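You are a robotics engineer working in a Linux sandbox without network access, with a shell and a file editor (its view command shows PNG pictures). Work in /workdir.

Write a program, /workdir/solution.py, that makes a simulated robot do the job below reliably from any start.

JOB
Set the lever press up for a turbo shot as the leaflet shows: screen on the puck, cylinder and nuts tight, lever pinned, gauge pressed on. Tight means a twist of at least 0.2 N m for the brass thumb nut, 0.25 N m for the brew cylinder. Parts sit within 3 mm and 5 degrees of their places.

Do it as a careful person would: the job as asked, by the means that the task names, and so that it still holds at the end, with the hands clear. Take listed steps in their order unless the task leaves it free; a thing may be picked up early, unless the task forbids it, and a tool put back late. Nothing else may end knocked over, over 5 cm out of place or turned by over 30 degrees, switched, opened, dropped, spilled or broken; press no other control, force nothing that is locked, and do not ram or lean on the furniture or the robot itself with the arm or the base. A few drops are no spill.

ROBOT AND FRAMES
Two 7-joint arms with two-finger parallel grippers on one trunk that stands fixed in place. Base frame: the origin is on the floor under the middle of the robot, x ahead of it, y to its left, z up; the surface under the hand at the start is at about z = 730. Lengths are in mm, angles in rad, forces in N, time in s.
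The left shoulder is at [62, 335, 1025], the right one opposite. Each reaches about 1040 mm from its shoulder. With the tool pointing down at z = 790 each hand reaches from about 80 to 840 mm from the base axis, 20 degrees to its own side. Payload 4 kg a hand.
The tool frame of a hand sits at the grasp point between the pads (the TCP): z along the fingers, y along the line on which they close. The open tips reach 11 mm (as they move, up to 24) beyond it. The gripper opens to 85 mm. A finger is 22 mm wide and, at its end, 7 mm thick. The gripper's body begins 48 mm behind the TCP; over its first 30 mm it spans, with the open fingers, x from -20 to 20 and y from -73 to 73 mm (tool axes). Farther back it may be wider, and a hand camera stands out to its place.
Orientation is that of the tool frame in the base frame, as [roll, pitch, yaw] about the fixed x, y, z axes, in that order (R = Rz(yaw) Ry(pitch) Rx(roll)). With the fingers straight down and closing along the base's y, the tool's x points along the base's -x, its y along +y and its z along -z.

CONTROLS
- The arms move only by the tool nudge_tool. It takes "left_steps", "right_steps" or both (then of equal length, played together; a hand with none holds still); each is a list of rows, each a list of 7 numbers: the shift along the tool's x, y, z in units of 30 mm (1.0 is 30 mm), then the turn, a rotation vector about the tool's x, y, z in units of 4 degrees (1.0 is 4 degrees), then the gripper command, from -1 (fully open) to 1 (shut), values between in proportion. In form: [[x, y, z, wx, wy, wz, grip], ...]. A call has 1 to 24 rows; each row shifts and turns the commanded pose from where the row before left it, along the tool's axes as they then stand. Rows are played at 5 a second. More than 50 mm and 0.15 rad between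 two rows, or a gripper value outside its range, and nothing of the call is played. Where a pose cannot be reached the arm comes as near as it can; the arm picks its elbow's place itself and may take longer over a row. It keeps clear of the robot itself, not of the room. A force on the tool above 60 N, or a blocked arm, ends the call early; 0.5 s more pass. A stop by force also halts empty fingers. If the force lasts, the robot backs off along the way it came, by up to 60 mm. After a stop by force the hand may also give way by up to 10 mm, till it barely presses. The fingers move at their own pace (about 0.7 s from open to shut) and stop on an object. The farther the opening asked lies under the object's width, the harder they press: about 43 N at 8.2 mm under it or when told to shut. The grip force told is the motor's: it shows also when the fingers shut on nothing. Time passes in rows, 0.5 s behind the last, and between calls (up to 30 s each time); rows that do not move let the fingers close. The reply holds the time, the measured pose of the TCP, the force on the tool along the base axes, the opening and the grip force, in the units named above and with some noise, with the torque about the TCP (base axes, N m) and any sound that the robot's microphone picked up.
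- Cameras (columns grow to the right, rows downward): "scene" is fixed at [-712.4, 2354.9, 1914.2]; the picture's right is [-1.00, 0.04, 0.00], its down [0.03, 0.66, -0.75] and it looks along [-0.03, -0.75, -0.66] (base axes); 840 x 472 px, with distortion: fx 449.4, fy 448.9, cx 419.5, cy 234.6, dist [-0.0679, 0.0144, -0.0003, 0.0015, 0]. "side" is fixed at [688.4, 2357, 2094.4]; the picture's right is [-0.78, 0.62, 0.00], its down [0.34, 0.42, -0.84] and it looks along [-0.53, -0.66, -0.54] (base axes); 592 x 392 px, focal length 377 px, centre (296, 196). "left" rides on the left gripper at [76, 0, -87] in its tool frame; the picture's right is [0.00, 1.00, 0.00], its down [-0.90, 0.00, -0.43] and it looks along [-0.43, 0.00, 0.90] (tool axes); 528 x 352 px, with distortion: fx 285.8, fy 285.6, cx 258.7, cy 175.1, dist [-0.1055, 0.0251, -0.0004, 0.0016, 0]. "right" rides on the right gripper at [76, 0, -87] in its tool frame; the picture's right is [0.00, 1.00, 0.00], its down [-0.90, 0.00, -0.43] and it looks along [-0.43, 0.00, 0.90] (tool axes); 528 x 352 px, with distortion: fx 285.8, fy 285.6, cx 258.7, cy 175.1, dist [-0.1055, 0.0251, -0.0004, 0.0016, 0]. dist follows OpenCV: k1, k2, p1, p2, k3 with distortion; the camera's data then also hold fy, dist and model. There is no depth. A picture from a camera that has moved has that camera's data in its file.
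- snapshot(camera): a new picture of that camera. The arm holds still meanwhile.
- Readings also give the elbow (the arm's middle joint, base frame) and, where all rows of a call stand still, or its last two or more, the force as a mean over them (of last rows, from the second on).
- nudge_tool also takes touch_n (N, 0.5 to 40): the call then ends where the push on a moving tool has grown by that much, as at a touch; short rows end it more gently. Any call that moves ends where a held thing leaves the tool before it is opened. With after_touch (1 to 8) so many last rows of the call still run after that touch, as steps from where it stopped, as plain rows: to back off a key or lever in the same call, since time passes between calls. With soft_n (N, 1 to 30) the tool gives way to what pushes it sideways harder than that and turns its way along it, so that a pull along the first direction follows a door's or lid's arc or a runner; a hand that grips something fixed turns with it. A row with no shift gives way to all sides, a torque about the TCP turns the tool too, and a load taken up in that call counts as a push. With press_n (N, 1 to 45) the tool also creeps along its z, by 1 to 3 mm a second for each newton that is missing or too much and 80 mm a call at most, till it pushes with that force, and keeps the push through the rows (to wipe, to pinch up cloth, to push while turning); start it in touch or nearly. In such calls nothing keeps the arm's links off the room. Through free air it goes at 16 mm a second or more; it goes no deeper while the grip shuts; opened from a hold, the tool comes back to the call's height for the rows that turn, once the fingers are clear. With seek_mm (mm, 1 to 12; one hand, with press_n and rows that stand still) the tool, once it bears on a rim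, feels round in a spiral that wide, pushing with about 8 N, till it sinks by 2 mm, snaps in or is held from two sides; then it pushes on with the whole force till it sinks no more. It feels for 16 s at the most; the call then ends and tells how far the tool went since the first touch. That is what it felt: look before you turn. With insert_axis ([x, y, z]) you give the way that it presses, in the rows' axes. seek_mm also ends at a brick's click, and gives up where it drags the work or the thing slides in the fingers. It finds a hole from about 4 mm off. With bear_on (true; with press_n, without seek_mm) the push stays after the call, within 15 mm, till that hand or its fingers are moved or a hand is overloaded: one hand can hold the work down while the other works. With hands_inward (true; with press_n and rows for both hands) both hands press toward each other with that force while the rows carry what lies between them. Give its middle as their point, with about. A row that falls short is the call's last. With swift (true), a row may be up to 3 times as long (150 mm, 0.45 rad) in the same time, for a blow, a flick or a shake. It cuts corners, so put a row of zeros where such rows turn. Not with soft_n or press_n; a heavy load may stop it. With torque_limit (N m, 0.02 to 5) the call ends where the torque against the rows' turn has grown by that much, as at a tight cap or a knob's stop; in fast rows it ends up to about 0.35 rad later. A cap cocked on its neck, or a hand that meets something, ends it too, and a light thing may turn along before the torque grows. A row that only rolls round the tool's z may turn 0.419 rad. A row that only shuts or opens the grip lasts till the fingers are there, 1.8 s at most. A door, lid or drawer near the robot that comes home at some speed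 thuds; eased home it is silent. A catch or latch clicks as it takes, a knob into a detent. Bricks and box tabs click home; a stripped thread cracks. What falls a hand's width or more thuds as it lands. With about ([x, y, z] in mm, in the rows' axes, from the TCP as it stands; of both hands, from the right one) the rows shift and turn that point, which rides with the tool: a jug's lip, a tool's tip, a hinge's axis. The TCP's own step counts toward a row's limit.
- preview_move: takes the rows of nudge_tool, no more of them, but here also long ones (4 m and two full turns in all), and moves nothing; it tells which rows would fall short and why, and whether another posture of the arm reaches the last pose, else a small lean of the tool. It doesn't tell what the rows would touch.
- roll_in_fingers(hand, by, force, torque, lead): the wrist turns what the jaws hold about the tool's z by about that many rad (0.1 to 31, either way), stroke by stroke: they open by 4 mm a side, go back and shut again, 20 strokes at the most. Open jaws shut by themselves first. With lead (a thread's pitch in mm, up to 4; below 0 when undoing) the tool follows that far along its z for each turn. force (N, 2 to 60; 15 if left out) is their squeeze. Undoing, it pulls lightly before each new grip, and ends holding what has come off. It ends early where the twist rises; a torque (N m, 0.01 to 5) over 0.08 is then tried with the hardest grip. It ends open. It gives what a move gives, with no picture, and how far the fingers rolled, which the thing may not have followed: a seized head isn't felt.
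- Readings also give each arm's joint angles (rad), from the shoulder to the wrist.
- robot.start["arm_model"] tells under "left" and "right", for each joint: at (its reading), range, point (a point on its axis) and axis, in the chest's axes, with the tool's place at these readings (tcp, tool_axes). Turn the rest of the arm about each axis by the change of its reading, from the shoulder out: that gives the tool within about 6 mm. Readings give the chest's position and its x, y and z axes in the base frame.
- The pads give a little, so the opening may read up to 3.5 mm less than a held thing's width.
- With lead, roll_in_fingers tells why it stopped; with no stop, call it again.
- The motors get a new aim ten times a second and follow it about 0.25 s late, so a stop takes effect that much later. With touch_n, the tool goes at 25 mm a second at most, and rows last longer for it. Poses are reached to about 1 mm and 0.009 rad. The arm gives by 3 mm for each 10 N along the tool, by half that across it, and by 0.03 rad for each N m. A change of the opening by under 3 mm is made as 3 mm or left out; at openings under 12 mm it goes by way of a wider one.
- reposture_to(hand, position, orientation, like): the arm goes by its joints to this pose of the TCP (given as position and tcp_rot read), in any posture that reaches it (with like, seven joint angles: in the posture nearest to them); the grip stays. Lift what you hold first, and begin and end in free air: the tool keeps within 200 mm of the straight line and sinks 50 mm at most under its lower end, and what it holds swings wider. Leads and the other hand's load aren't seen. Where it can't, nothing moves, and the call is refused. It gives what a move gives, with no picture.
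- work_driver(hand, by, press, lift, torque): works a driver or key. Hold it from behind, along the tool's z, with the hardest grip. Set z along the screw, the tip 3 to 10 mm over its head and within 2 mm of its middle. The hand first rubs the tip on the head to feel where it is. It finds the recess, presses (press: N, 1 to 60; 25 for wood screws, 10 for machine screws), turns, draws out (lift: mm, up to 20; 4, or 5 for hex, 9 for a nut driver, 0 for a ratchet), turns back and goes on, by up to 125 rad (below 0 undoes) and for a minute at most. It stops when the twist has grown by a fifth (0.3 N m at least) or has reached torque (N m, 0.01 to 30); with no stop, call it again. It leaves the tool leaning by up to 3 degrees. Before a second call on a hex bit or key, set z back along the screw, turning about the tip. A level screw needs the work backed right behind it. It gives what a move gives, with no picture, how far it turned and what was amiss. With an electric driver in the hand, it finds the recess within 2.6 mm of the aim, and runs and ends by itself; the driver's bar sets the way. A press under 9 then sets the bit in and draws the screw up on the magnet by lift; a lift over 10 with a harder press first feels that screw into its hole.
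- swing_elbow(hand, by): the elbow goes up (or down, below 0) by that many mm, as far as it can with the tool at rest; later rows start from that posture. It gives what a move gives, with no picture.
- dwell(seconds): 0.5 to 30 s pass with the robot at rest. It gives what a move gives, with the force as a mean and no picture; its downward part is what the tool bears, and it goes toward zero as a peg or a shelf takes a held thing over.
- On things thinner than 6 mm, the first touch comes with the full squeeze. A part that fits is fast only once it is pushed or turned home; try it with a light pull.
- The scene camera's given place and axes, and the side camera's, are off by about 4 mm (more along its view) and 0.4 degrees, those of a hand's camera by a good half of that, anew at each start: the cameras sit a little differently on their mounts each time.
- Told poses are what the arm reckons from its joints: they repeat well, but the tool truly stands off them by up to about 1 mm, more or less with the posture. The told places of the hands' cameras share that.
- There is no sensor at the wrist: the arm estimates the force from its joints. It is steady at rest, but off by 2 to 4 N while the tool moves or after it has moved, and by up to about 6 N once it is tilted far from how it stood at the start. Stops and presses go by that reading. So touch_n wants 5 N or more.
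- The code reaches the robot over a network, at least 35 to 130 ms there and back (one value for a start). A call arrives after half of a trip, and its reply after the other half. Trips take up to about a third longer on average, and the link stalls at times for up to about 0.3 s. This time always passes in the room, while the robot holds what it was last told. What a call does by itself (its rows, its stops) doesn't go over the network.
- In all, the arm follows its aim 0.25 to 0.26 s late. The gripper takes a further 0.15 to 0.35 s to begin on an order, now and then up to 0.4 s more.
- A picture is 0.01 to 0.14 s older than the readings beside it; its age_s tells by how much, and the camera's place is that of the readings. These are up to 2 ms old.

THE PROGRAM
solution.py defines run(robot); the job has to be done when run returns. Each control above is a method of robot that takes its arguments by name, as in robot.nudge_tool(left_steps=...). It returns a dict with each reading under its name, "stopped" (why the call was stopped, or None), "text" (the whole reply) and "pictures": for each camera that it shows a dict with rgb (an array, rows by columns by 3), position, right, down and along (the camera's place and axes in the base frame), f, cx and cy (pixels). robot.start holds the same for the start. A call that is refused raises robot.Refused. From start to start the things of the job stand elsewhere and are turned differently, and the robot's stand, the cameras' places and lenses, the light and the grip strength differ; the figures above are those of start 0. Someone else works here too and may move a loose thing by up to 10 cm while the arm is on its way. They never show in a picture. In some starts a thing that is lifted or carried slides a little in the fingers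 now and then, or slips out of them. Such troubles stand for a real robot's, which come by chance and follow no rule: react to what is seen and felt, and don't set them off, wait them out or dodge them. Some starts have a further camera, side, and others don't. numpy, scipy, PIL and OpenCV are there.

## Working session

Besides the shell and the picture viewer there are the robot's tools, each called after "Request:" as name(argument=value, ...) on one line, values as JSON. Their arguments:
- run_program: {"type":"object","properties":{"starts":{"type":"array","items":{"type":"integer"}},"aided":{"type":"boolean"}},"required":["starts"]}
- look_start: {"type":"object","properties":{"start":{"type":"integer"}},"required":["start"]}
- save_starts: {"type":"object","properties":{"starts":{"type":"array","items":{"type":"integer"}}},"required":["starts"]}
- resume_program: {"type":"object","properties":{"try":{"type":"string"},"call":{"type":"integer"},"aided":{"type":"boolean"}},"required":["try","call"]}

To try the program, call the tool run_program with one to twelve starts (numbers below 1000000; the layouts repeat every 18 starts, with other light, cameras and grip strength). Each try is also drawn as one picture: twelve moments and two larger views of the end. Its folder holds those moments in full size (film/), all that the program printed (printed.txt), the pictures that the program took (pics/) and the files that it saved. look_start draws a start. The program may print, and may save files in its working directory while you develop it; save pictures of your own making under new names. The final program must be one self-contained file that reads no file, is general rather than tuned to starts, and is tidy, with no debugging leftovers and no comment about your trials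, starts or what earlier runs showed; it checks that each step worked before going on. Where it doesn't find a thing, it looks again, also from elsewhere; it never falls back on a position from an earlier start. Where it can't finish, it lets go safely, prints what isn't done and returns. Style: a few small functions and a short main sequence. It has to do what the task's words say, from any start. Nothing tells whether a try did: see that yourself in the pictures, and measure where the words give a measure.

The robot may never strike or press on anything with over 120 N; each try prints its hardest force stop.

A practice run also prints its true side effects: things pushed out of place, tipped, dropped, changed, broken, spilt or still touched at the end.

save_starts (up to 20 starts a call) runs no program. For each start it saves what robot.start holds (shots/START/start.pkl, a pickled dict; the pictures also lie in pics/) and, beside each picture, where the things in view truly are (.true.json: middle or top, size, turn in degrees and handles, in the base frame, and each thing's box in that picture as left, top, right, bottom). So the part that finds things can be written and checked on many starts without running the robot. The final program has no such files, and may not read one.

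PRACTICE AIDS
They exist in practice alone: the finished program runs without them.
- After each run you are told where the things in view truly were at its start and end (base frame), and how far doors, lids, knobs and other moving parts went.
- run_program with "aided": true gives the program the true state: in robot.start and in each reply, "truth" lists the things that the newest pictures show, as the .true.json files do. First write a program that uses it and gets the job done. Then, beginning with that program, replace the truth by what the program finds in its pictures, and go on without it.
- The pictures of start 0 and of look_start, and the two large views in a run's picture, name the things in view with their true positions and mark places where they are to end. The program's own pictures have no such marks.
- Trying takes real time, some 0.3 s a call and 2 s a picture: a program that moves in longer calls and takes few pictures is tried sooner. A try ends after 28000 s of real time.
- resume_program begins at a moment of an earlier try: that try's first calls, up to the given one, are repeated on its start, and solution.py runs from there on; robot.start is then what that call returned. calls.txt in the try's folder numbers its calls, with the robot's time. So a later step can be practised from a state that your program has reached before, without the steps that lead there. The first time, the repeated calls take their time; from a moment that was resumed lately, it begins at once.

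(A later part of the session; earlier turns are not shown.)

```bash
cd /workdir; cat src/j_moves.py
```

```text
# ---------------------------------------------------------------- taking and putting

def examine(cell, hand, part, hover):
    """Looks at a loose part from beside and from the hovering pose, and corrects its pose."""
    before, centre = part.frame, at(*part.frame[:3, 3])
    sides = [raised(centre @ rz(turn) @ inv(centre) @ hover, 40) for turn in (70, -70, 35, -35)]
    sides = [pose for pose in sides if awkwardness(hand, [hover, pose]) and cell.clearance(hand, [pose]) > 15]
    views = []
    for pose in sides[:1] + [hover]:
        cell.travel(hand, pose)
        views.append(look(hand))
    if settle(part, views, cell.things(part), 2.5, part.leans) < 0.75 * SURE[part.kind]:
        part.lose()
        raise Trouble(f"the {part.kind} is not where it was")
    if part.kind == "gauge":
        read_needle(part, views)
    if gap(before, part.frame)[0] > 8 or gap(before, part.frame)[1] > 15:
        raise Trouble(f"the {part.kind} lies differently than it seemed")


def approach(hand, goal):
    """Brings the open fingers from their hovering pose to the goal, unless they touch something first."""
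    hand.slide(goal @ at(z=-HOVER))
    hand.follow([goal @ at(z=-back) for back in (*range(HOVER - 5, 10, -5), *range(10, -1, -2), 0)], touch_n=7)
    return gap(hand.pose, goal)[0] < 3


def back_off(hand, opening):
    hand.grip(opening)
    hand.slide(hand.aim @ at(z=-HOVER), 15)


def take(cell, part, plan):
    """Grips a part as planned and lifts it."""
    hand, grasp = plan.hand, plan.grasp
    tool, hand.width = inv(part.pose) @ plan.taken @ grasp.pose, grasp.opening
    examine(cell, hand, part, part.pose @ tool @ at(z=-HOVER))
    goal = part.pose @ tool
    if cell.clearance(hand, [goal], ignore=[part]) < -1:
        raise Trouble(f"there is no room to grip the {part.kind}")
    if not approach(hand, goal) or abs(hand.grip(0) - grasp.width) > 2.2:
        back_off(hand, grasp.opening)
        part.lose()
        raise Trouble(f"the fingers missed the {part.kind}")
    off = (inv(hand.pose) @ goal)[:3, 3]
    hand.load, hand.grasp, hand.hold = part, grasp, at(off[0], 0, off[2]) @ inv(grasp.pose)
    hand.origin = part.pose
    hand.slide(raised(hand.aim, 40), 12)


def advance(hand, place, entry, way=DOWNWARD, beyond=4):
    """Moves the load on until it touches, slowly where it may meet a rim or its seat; returns what is left to go."""
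    goal, backs = place @ inv(hand.hold), [entry + 7]
    while backs[-1] > -beyond:
        backs.append(max(backs[-1] - (5 if 12 < backs[-1] < entry - 5 else 2), -beyond))
    poses = [at(*-way * back) @ goal for back in backs]
    if not hand.slide(poses[0], 5, touch_n=7):
        hand.follow(poses, touch_n=6)
    return (place - hand.load.pose)[:3, 3] @ way


def feel_in(hand, place, fitting, way=DOWNWARD):
    """Brings the load into its seat, feeling for the way in where it meets a rim; draws back if that fails."""
    left = advance(hand, place, fitting.entry, way, 0 if hand.load.kind == "lever" else 5)
    for _ in range(3):
        if left > fitting.slack:
            hand.press(way, 8, seek_mm=4)
            left, before = (place - hand.load.pose)[:3, 3] @ way, left
            if left > before - 1.5:
                break
    if not -4 < left < max(fitting.slack, 3):
        hand.slide(at(*-way * (fitting.entry + 20 - left)) @ hand.aim, 10)
        return False
    return True


def release(hand):
    part, hand.load = hand.load, None
    back_off(hand, hand.grasp.opening)
    return part


def set_down(cell, hand, places=()):
    """Puts the load down: at one of these places, or else at a free one, or else where it came from."""
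    part, grasp = hand.load, hand.grasp._replace(pose=inv(hand.hold))
    for place in itertools.chain(places, free_places(cell, part), [hand.origin]):
        over = best_run(cell, hand, part, grasp, ways_down(part, place))[1]
        if over is not None:
            cell.travel(hand, raised(over, 35) @ grasp.pose)
            refit_load(cell, hand, [look(hand)])
            advance(hand, raised(over, -3), 3)
            release(hand).pose = place
            cell.park(hand)
            return
    raise NoWay(f"there is no place to put down the {part.kind}")


def move(cell, part, suits=lambda: True):
    """Moves a part to a free place that suits what is to come; returns whether a hand could do that."""
    lying = part.pose
    styles = [grasp for grasp in GRASPS[part.kind] + REGRASPS[part.kind]
              if any(best_run(cell, hand, part, grasp, alike(part, lying))[1] is not None for hand in cell.hands)]
    for place in itertools.islice(free_places(cell, part), 400 if styles else 0):
        part.pose = place
        suited, part.pose = suits(), lying
        plan = suited and choose(cell, part, ways_down(part, place), None, styles)
        if plan:
            take(cell, part, plan)
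            set_down(cell, plan.hand, [place])
            return True
    return False


def prepare(cell, part, runs, hands=None, styles=None):
    """A plan to bring a part through one of these runs; if there is none, it is first put somewhere handier."""
    if part.pose is None:
        locate(cell, part)
    planned = functools.partial(choose, cell, part, runs, hands, styles)
    plan = planned() or move(cell, part, planned) and planned()
    if not plan:
        part.lose()
        raise Trouble(f"no hand can take the {part.kind} as it lies")
    return plan


def aim(cell, hand, seat, fitting):
    """Brings the load over its seat and measures both of them; returns the load's place."""
    base, point = cell["base"], np.array([*seat[:2, 3], fitting.height + fitting.entry])
    for _ in range(2):
        cell.travel(hand, raised(base.pose @ seat, fitting.entry + OVER_SEAT) @ inv(hand.hold))
        views = [look(hand)]
        refit_load(cell, hand, views)
        if refit_press(cell, views, point, cell[fitting.mate]):
            return base.pose @ seat
        cell.park(hand)
        locate_press(cell)
    raise Trouble("the press is not where it was")


def insert(cell, hand, seat, fitting):
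    if not any(feel_in(hand, aim(cell, hand, seat, fitting), fitting) for _ in range(3)):
        raise Trouble(f"the {hand.load.kind} does not go into its seat")


# ---------------------------------------------------------------- screwing

def widest_stroke(cell, hand, part, grasp):
    """The widest turn about the part's axis that the open hand can make: its merit, its size and its first pose."""
    poses = [part.pose @ grasp.pose @ rz(angle) for angle in range(0, 360, 8)]
    free = [hand.ease(pose) > 0.2 and cell.clearance(hand, [pose], grasp.opening, [part], 3) > 2.5 for pose in poses]
    count, first = max((((free * 2)[i:] + [False]).index(False), i) for i in range(len(poses)))
    spare = max(count - 26, 0)
    sweep, start = 8 * (count - spare - 1), poses[(first + spare // 2) % len(poses)]
    return sweep + 30 * min(hand.ease(start @ rz(sweep / 2)), 2), sweep, start


def rolls(start, degrees):
    count = int(abs(degrees) / 23) + 1
    return [start @ rz(degrees * (i + 1) / count) for i in range(count)]


def roll(hand, degrees, **options):
    """Turns the tool about its own axis; returns how far it got and whether it was stopped."""
    start = hand.aim
    stopped = hand.follow(rolls(start, degrees), **options)
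    return (heading(start) - heading(hand.pose) - degrees / 2 + 180) % 360 - 180 + degrees / 2, stopped


def regrip(hand, grasp, degrees):
    """Opens, turns back, shuts again and bears down a little."""
    poses = [hand.aim, raised(hand.aim, 1), *rolls(raised(hand.aim, 1), -degrees)]
    hand.follow(poses + [poses[-1], raised(poses[-1], -1)], [grasp.opening] * len(poses) + [0, 0])
    return abs(hand["opening"] - grasp.width) < 3


def twist(hand, most, torque):
    """Turns on in small steps till the twist reads over this torque; returns how far that was, and whether it does."""
    twists = []
    for _ in range(int(most // 3)):
        roll(hand, 3)
        twists.append(hand["ft_torque"][2])
        if len(twists) >= 4 and np.mean(twists[-4:]) > torque + 0.2 * (len(twists) < 6):
            return 3 * len(twists), True
    return 3 * len(twists), False


def screw(hand, thread, grasp, sweep):
    """Turns the part between the open fingers, stroke by stroke; returns whether it came tight."""
    idle, total, angle, stopped, tight_at = [], 0, 0, None, -np.inf
    while total < 360 * (thread.turns + 2) and regrip(hand, grasp, angle):
        idle.append(hand["ft_torque"][2])
        if stopped:
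            (angle, tight), stopped = twist(hand, min(sweep, 45), np.mean(idle) + thread.torque + 0.06), None
            if tight and (total > 360 * thread.turns - 30 or total < tight_at + 100):
                roll(hand, -thread.play)
                return True
            tight_at = total if tight else tight_at
        else:
            angle, stopped = roll(hand, sweep, torque_limit=0.3)
        total += max(angle, 20)
    return False


def tighten(cell, part, thread):
    """Screws a part home that stands on its thread; returns the hand that did it."""
    grasp, base = thread.grasp, cell["base"]
    (_, sweep, start), hand = max(((widest_stroke(cell, hand, part, grasp), hand) for hand in cell.hands),
                                  key=lambda pair: pair[0][0])
    if sweep < 24:
        raise NoWay(f"there is no room to turn the {part.kind}")
    start, hand.width = inv(base.pose) @ start, grasp.opening
    cell.travel(hand, base.pose @ start @ at(z=-HOVER))
    refit_press(cell, [look(hand)], (inv(base.pose) @ part.frame)[:3, 3])
    tight = approach(hand, base.pose @ start) and screw(hand, thread, grasp, sweep)
    back_off(hand, grasp.opening)
    if not tight:
        raise Trouble(f"the {part.kind} does not come tight")
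    return hand


# ---------------------------------------------------------------- lever and pin, with both hands

HINGE, PIN_HOME, DROOP = at(POST_X, 0, 240), at(y=-4), ry(1.5)


def room_between(hand, pose, other, other_pose):
    """Roughly the room between the two hands and between their arms."""
    points = apply(inv(pose) @ other_pose, other.points(30))
    arms = nearest(hand.bones(pose), other.bones(other_pose)) - 120
    return min(distance(WRIST + fingers(36), points).min(), arms)


def plan_hinge(cell):
    """For lever and pin each the run of poses, the hand and the grasp, so that both hands have room at the hinge."""
    lever, pin, hinge = cell["lever"], cell["pin"], cell["base"].pose @ HINGE
    lever_run, options = [raised(hinge, 1), raised(hinge, 55)], []
    pin_runs = alike(pin, hinge @ PIN_HOME, hinge @ at(y=-50))

    def cost(part, hand, grasp, run):
        taking = best_run(cell, hand, part, grasp, alike(part, part.pose), 4)[0]
        return grasp.cost + taking + best_run(cell, hand, part, grasp, [run])[0]

    for hand in cell.hands:
        other = cell.other(hand)
        levers = [(cost(lever, hand, grasp, lever_run), grasp) for grasp in GRASPS["lever"]]
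        pins = [(cost(pin, other, grasp, run), grasp, run) for grasp in GRASPS["pin"] for run in pin_runs
                if tilt(run[0] @ grasp.pose @ DOWN) < 62]
        for (first, grasp), (second, pin_grasp, run) in itertools.product(levers, pins):
            if first + second < np.inf:
                room = room_between(hand, hinge @ grasp.pose, other, run[0] @ pin_grasp.pose)
                if room > 8:
                    options.append((first + second + max(45 - room, 0) / 12,
                                    ([lever_run], [hand], [grasp]), ([run], [other], [pin_grasp])))
    if not options:
        raise NoWay("the hands have no room together at the hinge")
    return min(options, key=lambda option: option[0])[1:]


def hinge_offset(cell, views):
    """Where the views show the post's hole, and the lever's pose relative to that."""
    base, bridge, lever = cell["base"], cell["bridge"], cell["lever"]
    if not refit_press(cell, views, HINGE[:3, 3], bridge):
        raise Trouble("the hinge cannot be seen")
    fit([bridge], views, base.pose @ HINGE, [0.7, 0.3, 1, 0.1, 0.2, 0.1], cell.things(bridge))
    hole = bridge.pose @ inv(bridge.seat) @ HINGE
    fit([lever], views, hole @ at(x=40), [2, 0.4, 2, 0.3, 2, 0.3], cell.things(lever))
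    cell.move_press(base.pose)
    return hole, inv(hole) @ lever.pose


def align_lever(cell, holder, viewer):
    """Shifts the lever till the other hand's camera shows its hole before the post's; returns that hole's pose."""
    hinge = cell["base"].pose @ HINGE
    back = heading(hinge) + 90
    beside = apply(hinge, np.array([-45, 0, 0]))
    if not viewpoint(cell, viewer, beside, [back, back - 20, back - 35, back + 15], [20, 30, 40, 50], 170):
        return hinge
    for _ in range(4):
        hole, off = hinge_offset(cell, [look(viewer)])
        if np.hypot(off[0, 3], off[2, 3]) < 0.5:
            break
        off = at(off[0, 3], 0, off[2, 3]) @ spun([0, rotvec(off)[1], 0])
        holder.follow(line(holder.aim, hole @ inv(off) @ inv(hole) @ holder.aim, 2))
    return hole
```

```bash
cd /workdir; cat src/a_base.py src/c_parts.py src/d_hand.py
```

```text
import collections
import contextlib
import copy
import functools
import itertools

import cv2
import numpy as np
from scipy.spatial.transform import Rotation


# ---------------------------------------------------------------- poses (4 x 4, mm)

def at(x=0.0, y=0.0, z=0.0):
    pose = np.eye(4)
    pose[:3, 3] = x, y, z
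    return pose


def spun(rotvec):
    pose = np.eye(4)
    pose[:3, :3] = cv2.Rodrigues(np.asarray(rotvec, float))[0]
    return pose


def rx(deg):
    return spun([np.radians(deg), 0, 0])


def ry(deg):
    return spun([0, np.radians(deg), 0])


def rz(deg):
    return spun([0, 0, np.radians(deg)])


def inv(pose):
    return np.linalg.inv(pose)


def apply(pose, points):
    return points @ pose[:3, :3].T + pose[:3, 3]


def unit(v):
    return v / np.maximum(np.linalg.norm(v, axis=-1, keepdims=True), 1e-9)


def nearest(points, others):
    return np.linalg.norm(points[:, None] - others, axis=2).min()


def rotvec(pose):
    return Rotation.from_matrix(pose[:3, :3]).as_rotvec()


def gap(a, b):
    """Distance (mm) and angle (degrees) between two poses."""
    return np.linalg.norm(a[:3, 3] - b[:3, 3]), np.degrees(np.linalg.norm(rotvec(inv(a) @ b)))


def between(a, b, share):
    pose = a @ spun(rotvec(inv(a) @ b) * share)
    pose[:3, 3] = a[:3, 3] + share * (b[:3, 3] - a[:3, 3])
    return pose


def raised(pose, mm):
    return at(z=mm) @ pose


def heading(pose):
    return np.degrees(np.arctan2(pose[1, 0], pose[0, 0]))


def tilt(pose):
    return np.degrees(np.arccos(np.clip(pose[2, 2], -1, 1)))


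# ---------------------------------------------------------------- the parts
# Every part's frame has x to the right, y to the back and z up, as it sits in the finished press.

ALONG_X, ALONG_Y = ry(90), rx(-90)
SIDES = (-1, 1)
ROD_X, ROD_TOP, POST_X, HINGE_Z, NEEDLE = 100, 163, -54, 106, 220

SHAPES = {
    "base": [block("black", (-120, 120), (-78.5, 61.5), (7, 24), 12)]
    + [disc("steel", 3.7, 24, ROD_TOP, at(ROD_X * k), edges="sh") for k in SIDES],
    "scale": [block("steel", (-28.8, 28.8), (-50, 50), (0, 13.4), 7.2),
              block("grey", (-26.8, 26.8), (-22.6, 47), (13.4, 14.8), 5, edges="h"),
              block("black", (-25, 25), (-44, -28.2), (13.4, 13.9), edges="h")],
    "glass": [disc("glass", 17, 0, 14.5, taper=0.7, edges="l"),
              disc("glass", 27.4, 14.5, 61.7, taper=-0.069, bore=22.6, edges="lshH")],
    "pillar": [disc("walnut", 10.7, 0, 110, bore=4.5, edges="lshLH")],
    "bridge": [disc("red", 42.7, 0, 12, bore=31.25, edges="lshH"),
               block("red", (POST_X - 7.7, POST_X + 7.7), (-6.25, 6.25), (12, 101), edges="s"),
               disc("red", 7.3, -6.25, 6.25, at(POST_X, 0, HINGE_Z) @ ALONG_Y, bore=3.5, edges="lshLH")]
    + [block("red", sorted((35 * k, 94 * k)), (-10.8, 10.8), (0, 12), edges="lh") for k in SIDES]
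    + [disc("red", 11.9, 0, 12, at(ROD_X * k), bore=4.55, edges="lshH") for k in SIDES]
    + [block("red", sorted((6.7 * k, 12.9 * k)), (-41, -36), (12, 22.6), edges="sh") for k in SIDES],
    "nut": [disc("brass", 13.6, 0, 13.8, bore=4.1, edges="lshLH")],
    "portafilter": [disc("steel", 30.6, 0, 21, bore=27.6, edges="ls"), disc("steel", 34, 21, 25, bore=27.6),
                    disc("steel", 31.1, 25, 43.5, bore=27.7, edges="shH"),
                    block("steel", (-4.8, 4.8), (-55.5, -31), (26, 35.5), edges="lh"),
                    disc("black", 10.7, -106.5, -55.5, at(z=31.8) @ ALONG_Y),
                    disc("orange", 10.8, -140, -109, at(z=31.8) @ ALONG_Y)],
    "basket": [disc("steel", 26.6, 0, 22.7, bore=25.7, edges="ls"), disc("coffee", 25.6, 0.5, 18, edges=""),
               disc("steel", 29.8, 22.7, 23.6, bore=25.7, edges="hH")],
    "screen": [disc("grey", 24.6, 0, 1.6, edges="h")],
    "cylinder": [disc("steel", 34.6, 0, 11.4), disc("black", 28.6, 11.4, 56, bore=22.7, edges="lshH")],
    "piston": [disc("pale", 22.3, 0, 13.8), disc("steel", 8, 13.8, 52, edges="s"),
               disc("steel", 15.1, 52, 60), disc("steel", 5.5, 60, 85.5, edges="sh")],
    "lever": [block("steel", (85, 99), (-11, 11), (-7, 7)), disc("walnut", 10.9, 99, 201, ALONG_X)]
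    + [block("steel", (5, 85), sorted((7.4 * k, 11.1 * k)), (-6.8, 6.8), edges="lh") for k in SIDES]
    + [disc("steel", 7, *sorted((7.4 * k, 11.1 * k)), ALONG_Y, bore=3.5, edges="lshLH") for k in SIDES],
    "pin": [disc("brass", 7.9, -21, -7, ALONG_Y), disc("steel", 2.9, -7, 21, ALONG_Y, edges="sh")],
    "gauge": [disc("brass", 8.7, 0, 9, bore=5.6, edges="ls"), disc("steel", 19.6, 9, 20.5, edges="ls"),
              disc("pale", 18, 20.5, 22, edges="h")],
    "pads": [Wire((9.1, 42.4 * k, 9.9), (-10.2, 42.4 * k, 9.9), (-10.2, 42.4 * k, -24.5)) for k in SIDES]
    + [Wire(*((9.1, y * k, z) for y, z in ((45.4, 9.9), (45.4, -24.8), (50.7, -24.8), (50.7, 9.9), (42.4, 9.9))))
       for k in SIDES],
    "board": [block("wood", (-419.5, 419.5), (-159.5, 159.5), (-30, 0), 12, edges="h"),
              disc("rest", 4.8, 0, 7, at(372, 110), edges="h"), disc("rest", 12.5, 0, 11, at(365, -100), edges="")]
    + [Solid("rest", half, 0, 0, height, at(x, y), edges="h") for x, y, half, height in (
        (-353.5, 25.5, (5, 15), 8), (-208.5, 25.5, (5, 15), 8), (140, 122, (5, 15), 12), (295, 122, (5, 15), 9),
        (60, -100.5, (8, 5.5), 12), (60, -126, (8, 6), 2), (175, -128, (8.5, 5.7), 22))],
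    "leaflet": [Solid("paper", (216, 1), 0, 0, 90, rx(-31), edges="ls"),
                Solid("unseen", (222, 25), 0, 0, 320, rx(-31) @ at(0, 26), edges="")],
}
FIXTURES = ("board", "leaflet", "base")
AXES = {"glass": 2, "pillar": 2, "nut": 2, "basket": 2, "screen": 2, "cylinder": 2, "piston": 2, "gauge": 2, "pin": 1}


@functools.cache
def surface(kind, spacing):
    """Points of a part's surface, their normals and their paints."""
    skins = [(*solid.skin(spacing), solid.paint) for solid in SHAPES[kind] if solid.paint]
    return (np.vstack([np.zeros((0, 3))] + [points for points, _, _ in skins]),
            np.vstack([np.zeros((0, 3))] + [normals for _, normals, _ in skins]),
            np.array([paint for points, _, paint in skins for _ in points]))


class Part:
    def __init__(self, kind, pose=None):
        self.kind, self.pose, self.shape = kind, pose, SHAPES[kind]
        self.seat = self.last_seen = self.over = None
        self.searches = 0
        self.solids = [solid for solid in self.shape if solid.paint]
        self.points = surface(kind, 5)[0]
        self.box = self.points.min(axis=0, initial=0) - 3, self.points.max(axis=0, initial=0) + 3
        self.middle, self.size = np.mean(self.box, axis=0), np.linalg.norm(self.box[1] - self.box[0])

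    @property
    def frame(self):
        """The part's axes, through its middle."""
        return self.pose @ at(*self.middle)

    @property
    def leans(self):
        return np.abs(self.pose[2, :3]).max() < np.cos(np.radians(12))

    def play(self, mm):
        """The shifts and turns along the part's axes that move its surface by about so much."""
        half = (self.box[1] - self.box[0]) / 2
        turns = np.degrees(1.3 * mm / np.sqrt(half @ half - half**2))
        if self.kind in AXES:
            turns[AXES[self.kind]] = 1e-3
        return np.r_[mm * np.where(half > 4 * np.median(half), 3, 1), turns]

    def lose(self):
        self.last_seen, self.pose, self.seat = self.frame[:2, 3], None, None

    def fell_near(self, place):
        """Whether the part was lost over this place, and has not been looked for there."""
        over, self.over = self.over, None
        return over is not None and np.linalg.norm(over - place[:2, 3]) < 40

    def top(self):
        return apply(self.pose, self.points)[:, 2].max()

    def foot(self, pose):
        """The height at which the part stands in this pose."""
        return pose[2, 3] if self.kind in FIXTURES else apply(pose, self.points)[:, 2].min()

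    def clearance(self, points, enough):
        """The least distance of these points from the part, if that is under enough."""
        p = apply(inv(self.pose), points)
        p = p[((p > self.box[0] - enough) & (p < self.box[1] + enough)).all(axis=1)]
        return min(distance(self.solids, p).min(), enough) if len(p) else enough

    def hides(self, points, eye):
        way = eye - points
        to_middle = apply(self.pose, self.middle) - points
        share = ((to_middle * way).sum(axis=1) / (way * way).sum(axis=1)).clip(0, 1)
        near = np.linalg.norm(to_middle - share[:, None] * way, axis=1) < self.size / 2
        if near.any():
            local = inv(self.pose)
            near[near] = hidden(self.solids, apply(local, points[near]), apply(local, eye))
        return near

    def outline(self, eye):
        """Points of the part's edges as seen from eye, hidden or not, and the edges' directions."""
        points, tangents = zip(*(solid.outline(apply(inv(self.pose), eye)) for solid in self.shape))
        return apply(self.pose, np.vstack(points)), np.vstack(tangents) @ self.pose[:3, :3].T

    def patches(self, eye):
        """Points that face the eye, and their paints; steel that mirrors the table is left out."""
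        points, normals, paints = surface(self.kind, 3 if self.size < 80 else 5 if self.size < 500 else 10)
        points, normals = apply(self.pose, points), normals @ self.pose[:3, :3].T
        facing = (unit(eye - points) * normals).sum(axis=1) > 0.3
        facing &= (paints != "unseen") & ((paints != "steel") | (normals[:, 2] > 0.7))
        return points[facing], paints[facing]


# ---------------------------------------------------------------- the arms

DOWN, DOWNWARD = ry(180), np.array([0, 0, -1.0])
TABLE_Z = 730


class Trouble(Exception):
    """A step did not work out."""


class NoWay(Trouble):
    """A move could not be planned; nothing has moved."""


def tip(width):
    """How far the fingertips reach beyond the TCP."""
    return np.interp(width, [0, 15, 30, 45, 58, 72, 85], [23.9, 24.2, 23.5, 21.7, 19.2, 15.4, 10.6])


def fingers(width):
    end, y, solids = tip(width), width / 2, []
    for k in SIDES:
        solids += [block("hand", (-11, 11), sorted((k * y, k * (y + 7))), (end - 38, end)),
                   block("hand", (-8, 8), sorted((k * (y + 7), k * (y + 14))), (end - 38, end - 4)),
                   block("hand", (-19.5, 19.5), sorted((k * (y + 2), k * (y + 31))), (end - 62, end - 35))]
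    return solids


WRIST = [block("hand", (-21, 21), (-73, 73), (-95, -48)), disc("hand", 42, -150, -88),
         block("hand", (-59, -30), (-18, 18), (-124, -78)), block("hand", (30, 102), (-18, 18), (-138, -76)),
         block("hand", (33, 77), (-52, 52), (-164, -136)), disc("hand", 52, -350, -150)]
WRIST_POINTS = np.vstack([solid.skin(10 if solid.lo > -200 else 20)[0] for solid in WRIST])


@functools.cache
def finger_points(width):
    return np.vstack([solid.skin(5)[0] for solid in fingers(width)])


def signed_angle(a, b, axis):
    return np.arctan2(np.cross(a, b) @ axis, a @ b)


class Hand:
    """One arm: its readings, the pose it was last sent to, and what it holds."""

    def __init__(self, robot, side):
        self.robot, self.side, self.sign = robot, side, 1 if side == "left" else -1
        self.reading = robot.start
        model = robot.start["arm_model"][side]
        joints = np.array(model["point"])
        self.shoulder = np.array([*joints[0, :2], joints[1, 2]]) + robot.start["chest position"]
        self.links = np.linalg.norm(np.diff([*joints[1::2], model["tcp"]], axis=0), axis=1)
        self.aim, self.width = self.pose, 85.0
        self.load = self.hold = self.grasp = self.origin = None
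        self.sounds = ""
        self.mount, self.wood = MOUNT, None
        self.home = at(420, 560 * self.sign, 1080) @ rz(180) @ DOWN
        self.neighbour = self.bones(self.home) * [1, -1, 1]

    def __getitem__(self, name):
        return np.array(self.reading[f"{self.side}_{name}"])

    @property
    def pose(self):
        pose = at(*self["position"])
        pose[:3, :3] = Rotation.from_euler("xyz", self["tcp_rot"]).as_matrix()
        return pose

    def points(self, width=None):
        """The hand's surface in the tool's frame: with its load, which may slide, or empty and opened to a width."""
        load = [apply(at(z=slid) @ self.hold, self.load.points) for slid in (0, 15) if self.load and width is None]
        width = max(float(self["opening"]), self.width) if width is None else width
        return np.vstack([finger_points(round(width)), WRIST_POINTS, *load])

    def posture(self, pose):
        """The wrist's distance from the shoulder, and the elbow-up joint angles for a tool pose."""
        upper, fore, last = self.links
        wrist = pose[:3, 3] - last * pose[:3, 2] - self.shoulder
        span = np.linalg.norm(wrist)
        d = np.clip(span, abs(upper - fore) + 1, upper + fore - 1)
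        turn = np.arctan2(wrist[1], wrist[0])
        lift = np.arccos(wrist[2] / span) - np.arccos((upper**2 + d**2 - fore**2) / (2 * upper * d))
        bend = np.pi - np.arccos((upper**2 + fore**2 - d**2) / (2 * upper * fore))
        arm = spun([0, 0, turn]) @ spun([0, lift + bend, 0])
        hinge = unit(np.cross(arm[:3, 2], pose[:3, 2]))
        return span, np.array([-self.sign * turn, lift, 0, bend,
                               self.sign * signed_angle(arm[:3, 1], hinge, arm[:3, 2]),
                               np.arccos(np.clip(arm[:3, 2] @ pose[:3, 2], -1, 1)),
                               self.sign * signed_angle(-hinge, pose[:3, 1], pose[:3, 2])])

    def joints(self, q):
        """The frames of the elbow, the wrist and the tool at these joint angles."""
        upper, fore, last = self.links
        elbow = at(*self.shoulder) @ spun([0, 0, -self.sign * q[0]]) @ spun([0, q[1], 0]) @ at(z=upper)
        wrist = elbow @ spun([0, q[3], 0]) @ at(z=fore) @ spun([0, 0, self.sign * q[4]]) @ spun([0, q[5], 0])
        return elbow, wrist, wrist @ spun([0, 0, self.sign * q[6] + np.pi]) @ at(z=last)

    def bones(self, pose):
        """Points along the arm, from the shoulder to near the gripper."""
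        elbow, wrist, tool = self.joints(self.posture(pose)[1])
        corners = self.shoulder, elbow[:3, 3], wrist[:3, 3], (tool @ at(z=-200))[:3, 3]
        return np.vstack([np.linspace(a, b, 7) for a, b in itertools.pairwise(corners)])

    def ease(self, pose):
        """How comfortably the arm reaches a pose: 1 or more is easy, below 0 is out of reach."""
        span, q = self.posture(pose)
        wrist = pose[:3, 3] - np.outer([self.links[2], 200, 100], pose[:3, 2])
        return min((722 - span) / 40, (span - 246) / 30, (1.98 - q[5]) / 0.2, (q[5] - 0.08) / 0.15,
                   (2.95 - abs(q[6])) / 0.5, (2.2 - abs(q[4])) / 0.4, (2.4 - abs(q[0])) / 0.4,
                   (nearest(wrist, self.neighbour) - 140) / 60)

    def call(self, control, **arguments):
        try:
            self.reading = getattr(self.robot, control)(**arguments)
        except self.robot.Refused as refusal:
            self.aim = self.pose
            raise Trouble(f"the {self.side} arm refused a move ({refusal})") from None
        self.sounds += self.reading.get("heard") or ""
        return self.reading["stopped"]

    def track_load(self):
        self.load.pose = self.pose @ self.hold
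        if self["opening"] < 3 or "left the tool" in (self.reading["stopped"] or ""):
            part, self.load = self.load, None
            part.over = part.pose[:2, 3]
            part.lose()
            raise Trouble(f"the {part.kind} slipped out of the fingers")

    def follow(self, poses, widths=None, **options):
        """Sends the tool through the poses, a row each; returns why it was stopped, or None."""
        steps = list(zip(poses, widths or [self.width] * len(poses)))
        for first in range(0, len(steps), 24):
            rows = []
            for pose, self.width in steps[first:first + 24]:
                step, self.aim = inv(self.aim) @ pose, pose
                row = [*step[:3, 3] / 30, *np.degrees(rotvec(step)) / 4, 1 - 2 * self.width / 85]
                rows.append(np.round(row, 6).tolist())
            stopped = self.call("nudge_tool", **{f"{self.side}_steps": rows}, **options)
            led = stopped or "press_n" in options or gap(self.aim, self.pose)[0] > 12
            self.aim = between(self.aim, self.pose, 1 if led else 0.5)
            if self.load:
                self.track_load()
            if led:
                return stopped
        return None

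    def slide(self, goal, pace=25, **options):
        return self.follow(line(self.aim, goal, pace), **options)

    def grip(self, width):
        self.follow([self.aim], [width])
        return float(self["opening"])

    def press(self, direction, force, **options):
        """Pushes along a direction of the base frame."""
        axis = self.aim[:3, :3].T @ direction
        return self.follow([self.aim] * 3, press_n=force, insert_axis=axis.tolist(), **options)

    def reposture(self, pose):
        self.call("reposture_to", hand=self.side, position=pose[:3, 3].tolist(),
                  orientation=Rotation.from_matrix(pose[:3, :3]).as_euler("xyz").tolist(),
                  like=self.posture(pose)[1].tolist())
        self.aim = self.pose

    def route(self, a, b, pace):
        """Poses from a to b: on the straight line if the arm can follow that, or else as its joints swing."""
        poses = line(a, b, pace)
        angles = np.array([self.posture(pose)[1] for pose in [a] + poses])
        if (np.abs(np.diff(angles, axis=0)).max() < 0.5
                and min(map(self.ease, poses)) >= min(self.ease(a), self.ease(b), 0.3) - 0.02):
            return poses
        for count in itertools.count(len(poses), 2):
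            poses = [a] + [self.joints(q)[2] for q in np.linspace(angles[0], angles[-1], count + 1)[1:-1]] + [b]
            if all(len(line(*pair, pace)) == 1 for pair in itertools.pairwise(poses)):
                return poses[1:]


def line(a, b, pace):
    """Poses from a to b, at most pace mm and 8 degrees apart."""
    count = int(max(np.divide(gap(a, b), (pace, 8)))) + 1
    return [between(a, b, (i + 1) / count) for i in range(count)]
```

```bash
cd /workdir; cat src/e_cell.py src/f_grasps.py src/i_look.py
```

```text
# ---------------------------------------------------------------- moving among the parts

KINDS = ("board base bridge cylinder basket scale portafilter lever pillar pillar screen piston gauge nut nut pin "
         "glass leaflet").split()
OVER_LOOSE_PARTS, OVER_SEAT, HOVER = 875, 36, 50


def find_corners(ends, heights, reachable, free):
    """Corners of a free way between two poses: direct, over one of these heights, or by random steps from both."""
    if free(*ends):
        return ends
    random, trees = np.random.default_rng(0), [[[end]] for end in ends]
    for count in range(1200):
        own, others = trees[count % 2], trees[1 - count % 2]
        if count < 2 * len(heights):
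            path = own[0]
            corner = raised(path[0], max(heights[count // 2] - path[0][2, 3], 0))
        else:
            path, size = own[random.integers(len(own))], random.uniform(0.2, 1.5)
            corner = at(*size * random.normal((0, 0, 50), 50)) @ path[-1] @ spun(size * random.normal(0, (0.15, 0.15, 0.4)))
        if reachable(corner) and free(path[-1], corner):
            own.append(path + [corner])
            for other in sorted(others, key=lambda other: sum(gap(other[-1], corner)) - other[-1][2, 3])[:2]:
                if free(corner, other[-1]):
                    return shortened((own[-1] + other[::-1])[::-1 if count % 2 else 1], free)
    return None


def shortened(corners, free):
    """The same way without the corners that it can do without."""
    if len(corners) <= 2:
        return corners
    furthest = next((i for i in range(len(corners) - 1, 1, -1) if free(corners[0], corners[i])), 1)
    return corners[:1] + shortened(corners[furthest:], free)


class Cell:
    """The robot's two hands and all that is known of the things around them."""

    def __init__(self, robot):
        self.hands = [Hand(robot, "left"), Hand(robot, "right")]
        self.parts = [Part(kind) for kind in KINDS]
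        self["base"].seat = np.eye(4)

    def __getitem__(self, kind):
        return next(part for part in self.parts if part.kind == kind)

    def other(self, hand):
        return self.hands[hand is self.hands[0]]

    def things(self, *but):
        return [part for part in self.parts if part.pose is not None and part not in but]

    def loose(self):
        """The parts that are known to lie about."""
        held = [hand.load for hand in self.hands]
        return [part for part in self.things(*held) if part.seat is None and part.kind not in FIXTURES]

    def press(self):
        """The base and the parts that sit on it."""
        return [part for part in self.parts if part.seat is not None]

    def move_press(self, pose):
        for part in self.press():
            part.pose = pose @ part.seat

    def clearance(self, hand, poses, width=None, ignore=(), enough=25.0):
        """The room left around the hand at these poses: as it is now, or empty and opened to a width."""
        own = hand.points(width)
        points = np.vstack([apply(pose, own) for pose in poses])
        room = min(points[:, 2].min() - TABLE_Z, enough)
        other = self.other(hand)
        near = apply(inv(other.pose), points)
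        near = near[np.hypot(near[:, 0], near[:, 1]) < 140]
        if len(near):
            room = min(room, distance(WRIST + fingers(float(other["opening"])), near).min() - 3)
        for part in self.things(hand.load, *ignore):
            room = min(room, part.clearance(points[points[:, 2] < part.top() + enough], enough))
        return room

    def way(self, hand, goal, pace):
        """Poses that lead to the goal, keep clear of everything, and stay above all loose parts in between."""
        ends, own = (hand.aim, goal), hand.points()
        rooms = np.array([self.clearance(hand, [end]) for end in ends])
        lows = np.array([apply(end, own)[:, 2].min() for end in ends])
        other = self.other(hand).bones(self.other(hand).pose)
        apart = min(140, *(nearest(hand.bones(end), other) - 10 for end in ends))
        if rooms[1] < 0.5 or nearest(hand.bones(goal), other) < 110:
            raise NoWay(f"the {hand.side} hand has no room at its goal")

        def safe(pose):
            away = (pose - ends)[:, :3, 3]
            floor = min(OVER_LOOSE_PARTS, *(lows - 10 + 2 * np.maximum(np.hypot(away[:, 0], away[:, 1]) - 50, 0)))
            away = np.linalg.norm(away, axis=1)
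            need = min(15, *np.maximum(rooms - 1.5 + away / 30, np.minimum(rooms - 1.5 + away / 4, 0)))
            return (apply(pose, own)[:, 2].min() > floor - 1 and nearest(hand.bones(pose), other) > apart
                    and self.clearance(hand, [pose], enough=max(need, 1)) >= need)

        def free(a, b):
            poses = hand.route(a, b, pace / 2)
            return all(safe(pose) for first in (2, 0, 1, 3) for pose in poses[first::4])

        heights = [OVER_LOOSE_PARTS + max(end[2, 3] - low for end, low in zip(ends, lows)) + mm for mm in range(0, 400, 40)]
        corners = find_corners(ends, heights, lambda pose: hand.ease(pose) > min(0.1, *map(hand.ease, ends)), free)
        if corners is None:
            raise NoWay(f"the {hand.side} hand finds no free way")
        return [pose for a, b in itertools.pairwise(corners) for pose in hand.route(a, b, pace) + [b]]

    def travel(self, hand, goal, again=True):
        stopped = hand.follow(self.way(hand, goal, 32 if hand.load else 45))
        if not stopped and gap(hand.pose, goal)[0] > 4 and again:
            self.travel(hand, hand.home, False)
            hand.reposture(hand.home)
            self.travel(hand, goal, False)
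        elif stopped or gap(hand.pose, goal)[0] > (200 if goal is hand.home else 5):
            raise Trouble(f"the {hand.side} hand did not arrive ({stopped})")

    def park(self, hand):
        """Takes the hand out of the way, and its arm back into the plain posture."""
        if gap(hand.pose, hand.home)[0] > 10:
            self.travel(hand, hand.home)
        if not hand.load and np.abs(hand["joint angles"] - hand.posture(hand.home)[1]).max() > 0.4:
            hand.reposture(hand.home)


# ---------------------------------------------------------------- choosing a hand and a grasp

Grasp = collections.namedtuple("Grasp", "pose width opening cost")
Plan = collections.namedtuple("Plan", "cost hand grasp taken placed")

SPINS = [rz(angle) for angle in range(0, 360, 15)]
ALIKE = {"pillar": SPINS + [at(z=110) @ rx(180) @ spin for spin in SPINS],
         "nut": SPINS + [at(z=14) @ rx(180) @ spin for spin in SPINS],
         "screen": SPINS + [at(z=2) @ rx(180) @ spin for spin in SPINS],
         "glass": SPINS, "basket": SPINS, "cylinder": SPINS, "piston": SPINS,
         "pin": [ry(angle) for angle in range(0, 360, 15)], "lever": [at(), rx(180)]}


def grasps(point, depth, width, turns=(0,), leans=(0,), spare=14, cost=0.0):
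    """Grasps with the fingertips some way past a point, leaning about the line on which they close."""
    return [Grasp(at(*point) @ rz(turn) @ ry(lean) @ DOWN @ at(z=depth - tip(width)),
                  width, min(width + spare, 85), cost + abs(lean) / 60)
            for turn in turns for lean in leans]


LEANS, SLIGHT, STEEP = (0, 15, -15, 30, -30), (0, 8, -8, 16, -16), (45, -45, 60, -60)
ALONG, ACROSS, AROUND = (0, 180), (90, -90), range(0, 360, 15)
GRASPS = {
    "scale": grasps((0, 0, 12), 8, 58, ACROSS, LEANS),
    "glass": grasps((0, 0, 40), 18, 54, leans=LEANS, spare=13),
    "pillar": grasps((0, 0, 96), 18, 21.5, leans=LEANS, spare=16) + grasps((0, 0, 85), 2, 21.5, leans=STEEP, cost=1),
    "bridge": grasps((POST_X, 0, 98), 18, 16, ACROSS, LEANS, spare=16)
    + grasps((POST_X, 0, 70), 4, 16, ACROSS, STEEP, cost=1),
    "nut": grasps((0, 0, 7), 5, 27.5) + grasps((0, 0, 7), 3, 27.5, spare=10, cost=1),
    "portafilter": grasps((0, -68, 31), 16, 21, ACROSS, LEANS) + grasps((0, -68, 31), 5, 21, ACROSS, LEANS, cost=1),
    "basket": grasps((0, 0, 22), 9, 59.3, leans=SLIGHT, spare=12),
    "screen": grasps((0, 0, 1), 4, 49, leans=SLIGHT, spare=12),
    "cylinder": grasps((0, 0, 48), 16, 57.4, leans=SLIGHT, spare=12),
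    "piston": grasps((0, 0, 76), 15, 11, spare=16) + grasps((0, 0, 75), 5, 11, leans=(30, -30, *STEEP), cost=0.5),
    "lever": [grasp for turn, lean, cost in ((180, -30, 0), (180, -15, 0.3), (180, -45, 0.3), (180, 0, 0.8),
                                             (0, 45, 1), (0, 30, 1.3))
              for grasp in grasps((90, 0, 0), 8 - abs(lean) / 8, 21.6, [turn], [lean], cost=cost)],
    "pin": grasps((0, -19.5, 0), 6, 15.6, [90]) + grasps((0, -19.5, 0), 6, 15.6, [-90], cost=0.3),
    "gauge": grasps((0, 0, 16), 9, 39.3, AROUND),
}
REGRASPS = {
    "scale": grasps((0, 0, 12), 8, 58, ACROSS, STEEP, cost=1),
    "glass": grasps((0, 0, 40), 8, 54, leans=STEEP, cost=1),
    "pillar": grasps((0, 0, 70), 2, 21.5, leans=STEEP, cost=1),
    "bridge": grasps((POST_X, 0, 98), 18, 12.5, ALONG, LEANS, cost=1),
    "nut": grasps((0, 0, 10), 0, 27.5, leans=(15, -15, 30, -30, *STEEP), spare=10, cost=1),
    "portafilter": grasps((0, 0, 30), 12, 68, ACROSS, LEANS, cost=1),
    "basket": grasps((0, 0, 16), 2, 59.3, leans=(30, -30, *STEEP), cost=1),
    "screen": grasps((0, 0, 1), 0.3, 49, spare=12, cost=1),
    "cylinder": grasps((0, 0, 38), 8, 57.4, leans=(30, -30, *STEEP), cost=1),
    "piston": grasps((0, 0, 78), 5, 11, leans=(75, -75), cost=1),
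    "lever": [grasp._replace(pose=rx(roll) @ grasp.pose) for x, rolls in ((60, [0]), (125, (0, 20, -20, 40, -40)), (160, [0]))
              for roll in rolls for grasp in grasps((x, 0, 0), 3, 22, ALONG, LEANS, cost=0.5 + abs(roll) / 80)],
    "pin": grasps((0, 0, 0), 5, 42, ALONG, LEANS, cost=1) + grasps((0, -14, 0), 3, 15.6, ACROSS, LEANS, 9, 0.5),
    "gauge": grasps((0, 0, 16), 3, 39.3, AROUND[::2], (20, -20, 45, -45), spare=10, cost=1),
}


def alike(part, *poses):
    """A run of poses for a part, in each of the ways round in which the part looks the same."""
    return [[pose @ turn for pose in poses] for turn in ALIKE.get(part.kind, [at()])]


def ways_down(part, place):
    """The poses from which a part may be lowered onto a place; the lever rolls flat by itself."""
    rolls = (0, 20, -20, 40, -40) if part.kind == "lever" else (0,)
    return [run for roll in rolls for run in alike(part, raised(place, 3) @ rx(roll))]


def awkwardness(hand, poses):
    """How hard a run of tool poses is on the arm, or None if it cannot do them."""
    if max(tilt(pose @ DOWN) for pose in poses) > 100:
        return None
    ease = min(map(hand.ease, poses))
    if ease < 0:
        return None
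    rolls = np.array([hand.posture(pose)[1][6] for pose in poses])
    if np.abs(np.diff(rolls)).max() > 2:
        return None
    return 2 * max(1 - ease, 0) + 0.15 * abs(rolls.mean()) + tilt(poses[0] @ DOWN) / 90


def best_run(cell, hand, part, grasp, runs, limit=np.inf):
    """Of several runs of poses for a part, the one that suits this hand and grasp best: its cost and first pose."""
    tools = [[pose @ grasp.pose for pose in (*run, run[0] @ grasp.pose @ at(z=-HOVER) @ inv(grasp.pose))]
             for run in runs]
    rated = [(awkwardness(hand, poses), i) for i, poses in enumerate(tools)]
    best = limit, None
    for cost, i in sorted(pair for pair in rated if pair[0] is not None):
        if cost >= best[0]:
            break
        room = cell.clearance(hand, tools[i], grasp.opening, ignore=[part], enough=8)
        if room > 0.5 and cost + (8 - room) / 3 < best[0]:
            best = cost + (8 - room) / 3, runs[i][0]
    return best


def choose(cell, part, runs, hands=None, styles=None):
    """The best way to take a part and bring it through one of these runs of poses, whose first is its place."""
    best = Plan(np.inf, None, None, None, None)
    for grasp, hand in itertools.product(sorted(styles or GRASPS[part.kind], key=lambda grasp: grasp.cost),
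                                         hands or cell.hands):
        if grasp.cost < best.cost:
            taking, taken = best_run(cell, hand, part, grasp, alike(part, part.pose), best.cost - grasp.cost)
            if taken is not None:
                placing, placed = best_run(cell, hand, part, grasp, runs, best.cost - grasp.cost - taking)
                if placed is not None:
                    best = Plan(grasp.cost + taking + placing, hand, grasp, taken, placed)
    return best if best.hand else None


def under_handle(cell, points):
    """Whether the portafilter's handle, once it is in the press, is in the way of a hand above these points."""
    x, y, _ = apply(inv(cell["base"].pose), points).T
    return ((np.abs(x) < 55) & (-185 < y) & (y < 0)).any()


def free_places(cell, part):
    """Level poses for a part on bare stretches of the board, the handiest first."""
    board, things = cell["board"], cell.things(part, cell["board"])
    centred = at(*-part.middle[:2], -part.foot(np.eye(4)))
    shadow = apply(centred, part.points[::len(part.points) // 60 + 1])
    turns = [at()] if part.kind in ALIKE and AXES.get(part.kind) == 2 else [rz(angle) for angle in range(0, 360, 30)]
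    spots = [board.pose @ at(x, y) for x in range(-360, 361, 45) for y in range(-120, 121, 40)]
    spots.sort(key=lambda spot: np.hypot(spot[0, 3] - 430, spot[1, 3] / 2) + gap(spot, part.frame)[0] / 3)
    for spot, turn in itertools.product(spots, turns):
        points = apply(spot @ turn, shadow)
        on_board = apply(inv(board.pose), points)
        if ((np.abs(on_board[:, :2]) < (405, 145)).all() and distance(board.solids[1:], on_board).min() > 18
                and all(thing.clearance(points, 35) == 35 for thing in things) and not under_handle(cell, points)):
            yield spot @ turn @ centred


# ---------------------------------------------------------------- looking around

def look(hand):
    return View(hand, hand.robot.snapshot(camera=hand.side)["pictures"][hand.side])


def calibrate(hand, views):
    """Finds the board's colour in a hand's pictures and, from where its open fingers show, how its camera sits."""
    views = [copy.copy(view) for view in views if view.hand is hand]
    tones = np.vstack([view.tones[::3, ::3].reshape(-1, 3) for view in views])
    tones = tones[tones[:, 0] > np.median(tones[:, 0]) - 0.5]
    warmth = tones[:, 1] + tones[:, 2]
    hand.wood = commonest(tones, np.median(tones[warmth > np.percentile(warmth, 75)], axis=0), (0.35, 0.05, 0.07))
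    for view in views:
        view.tool, view.gripper = np.eye(4), []
    pads = Part("pads", np.eye(4))
    fit([pads], views, MOUNT, [1.2, 1.2, 2.6, 0.13, 0.13, 0.13])
    hand.mount = inv(pads.pose) @ MOUNT


def look_down(cell, spots):
    """Pictures from high above these spots, each by the empty hand that gets there best."""
    hands, views = [hand for hand in cell.hands if not hand.load], []
    overhead = [at(max(x, 270), y, 1110) @ rz(-90) @ rx(180) @ inv(MOUNT) for x, y in spots]
    for hand in hands:
        hand.width = 85
        for pose in overhead:
            if hand is max(hands, key=lambda hand: hand.sign * pose[1, 3]):
                pose = next((pose for pose in (raised(pose, mm) for mm in (0, 50, 100))
                             if hand.ease(pose) > 0 and cell.clearance(hand, [pose]) > 20), None)
                if pose is not None:
                    cell.travel(hand, pose)
                    views.append(look(hand))
        cell.park(hand)
    return views


def look_around(cell, x, y):
    spots = [(x - 70, y - 70), (x - 70, y + 70), (x + 50, y)]
    return Scan(look_down(cell, spots), (x - 240, y - 240), (x + 240, y + 240))


def survey(cell, shift=(0, 0)):
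    """Looks over the whole table and finds all loose parts anew."""
    spots = [(x, y * side) for side in SIDES for y, xs in ((390, (290, 455, 620)), (130, (620, 455, 290))) for x in xs]
    views = look_down(cell, np.add(spots, shift))
    for hand in cell.hands:
        if hand.wood is None:
            calibrate(hand, views)
    for part in cell.loose():
        part.lose()
    find(Scan(views, (150, -660), (900, 660)), cell.parts, cell.parts)


def locate(cell, part):
    """Looks for a lost part, by turns around where it was last seen and all over the table from new places."""
    part.searches += 1
    if part.last_seen is not None and part.searches % 2:
        find(look_around(cell, *part.last_seen), [part], cell.parts)
    if part.pose is None:
        survey(cell, apply(rz(130 * part.searches), np.array([50, 0, 0]))[:2] * (part.searches > 1))
    if part.pose is None:
        raise Trouble(f"the {part.kind} is nowhere to be seen")


def locate_press(cell):
    base = cell["base"]
    old, scan = base.pose, look_around(cell, *base.pose[:2, 3])
    base.pose = None
    find(scan, [base], [cell["board"]])
    cell.move_press(old if base.pose is None else base.pose)


def viewpoint(cell, hand, point, azimuths, elevations, distance, unlike=()):
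    """Brings the hand to where its camera looks at a point from one of these directions, and not as these views do."""
    poses = [at(*point) @ rz(azimuth) @ ry(90 + elevation) @ rz(roll) @ at(z=-distance) @ inv(hand.mount)
             for azimuth in azimuths for elevation in elevations for roll in (90, -90)]
    for pose in sorted(poses, key=lambda pose: gap(hand.pose, pose)[1]):
        new = all(unit(point - view.camera[:3, 3]) @ (pose @ hand.mount)[:3, 2] < 0.85 for view in unlike)
        if new and hand.ease(pose) > 0.2 and cell.clearance(hand, [pose]) > 15:
            with contextlib.suppress(NoWay):
                cell.travel(hand, pose)
                return True
    return False


def refit_press(cell, views, point, mate=None):
    """Shifts the press to where the views show this point of it (base's frame), as its mate has it."""
    press, base = cell.press(), cell["base"]
    old = base.pose
    fit(press, views, base.pose @ at(z=point[2] / 2), [2, 2, 0.7, 0.15, 0.15, 0.7], cell.things(*press))
    if likeness(press, views, cell.things(*press))[0] < PRESS_SEEN:
        cell.move_press(old)
        return False
    mate = mate or base
    if mate is not base:
        fit_edges([mate], views, mate.pose, [0.7, 0.7, 0.2, 0.01, 0.01, 0.2], cell.things(mate))
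    level = rz(heading((mate if mate.kind == "bridge" else base).pose))
    x, y, _ = apply(mate.pose @ inv(mate.seat), point) - apply(level, point)
    cell.move_press(at(x, y, BOARD_Z) @ level)
    return True


def refit_load(cell, hand, views):
    """Measures how the held part lies in the fingers, in which it may have slid or tipped."""
    part, things = hand.load, cell.things(hand.load)
    pads, held = hand.pose @ at(z=tip(hand.grasp.width) - 6), part.pose
    fit_edges([part], views, pads, [0.6, 0.3, 0.4, 0.4, 0.7, 0.5], things)
    fits = [(likeness([part], views, things)[0] + SLIDE_SEEN, part.pose)]
    for slid in np.arange(0, max(part.top() - pads[2, 3], 1), 10):
        part.pose = raised(held, -slid)
        fit([part], views, pads, [3, 0.4, 4, 0.6, 5, 0.8], things)
        fits.append((likeness([part], views, things)[0], part.pose))
    part.pose = max(fits, key=lambda pair: pair[0])[1]
    if part.kind == "gauge":
        read_needle(part, views)
    hand.hold = inv(hand.pose) @ part.pose


def misfit(cell, part, views, mm=1.5):
    """How well the views show a part of the press near its seat, how far off it (mm, degrees), and its pose."""
    seated, things = part.pose, cell.things(part)
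    fit([part], views, part.frame, part.play(mm), things)
    found, merit, part.pose = part.pose, likeness([part], views, things)[0], seated
    return (merit, *gap(found @ at(*part.middle), part.frame), found)


def inspect(cell, hand, part):
    """Checks that a part sits in its seat, from several sides if in doubt; if it does not, it counts as loose."""
    views, enough = [], 0.6 * SURE[part.kind]
    while not views or len(views) < 3 and viewpoint(cell, hand, part.frame[:3, 3], AROUND[::2], (55, 70), 200, views):
        views.append(look(hand))
        refit_press(cell, views, (part.seat @ at(*part.middle))[:3, 3])
        merit, mm, degrees, found = near = misfit(cell, part, views)
        if merit > enough and mm < 2.8 and degrees < 4:
            return
    wide = misfit(cell, part, views, 6)
    merit, mm, degrees, found = wide if wide[0] > near[0] + 0.1 else near
    if merit < 0.7 * enough:
        part.lose()
        raise Trouble(f"the {part.kind} is not in its seat")
    if mm > 4 or degrees > 6:
        part.seat, part.pose = None, found
        raise Trouble(f"the {part.kind} sits askew")
```

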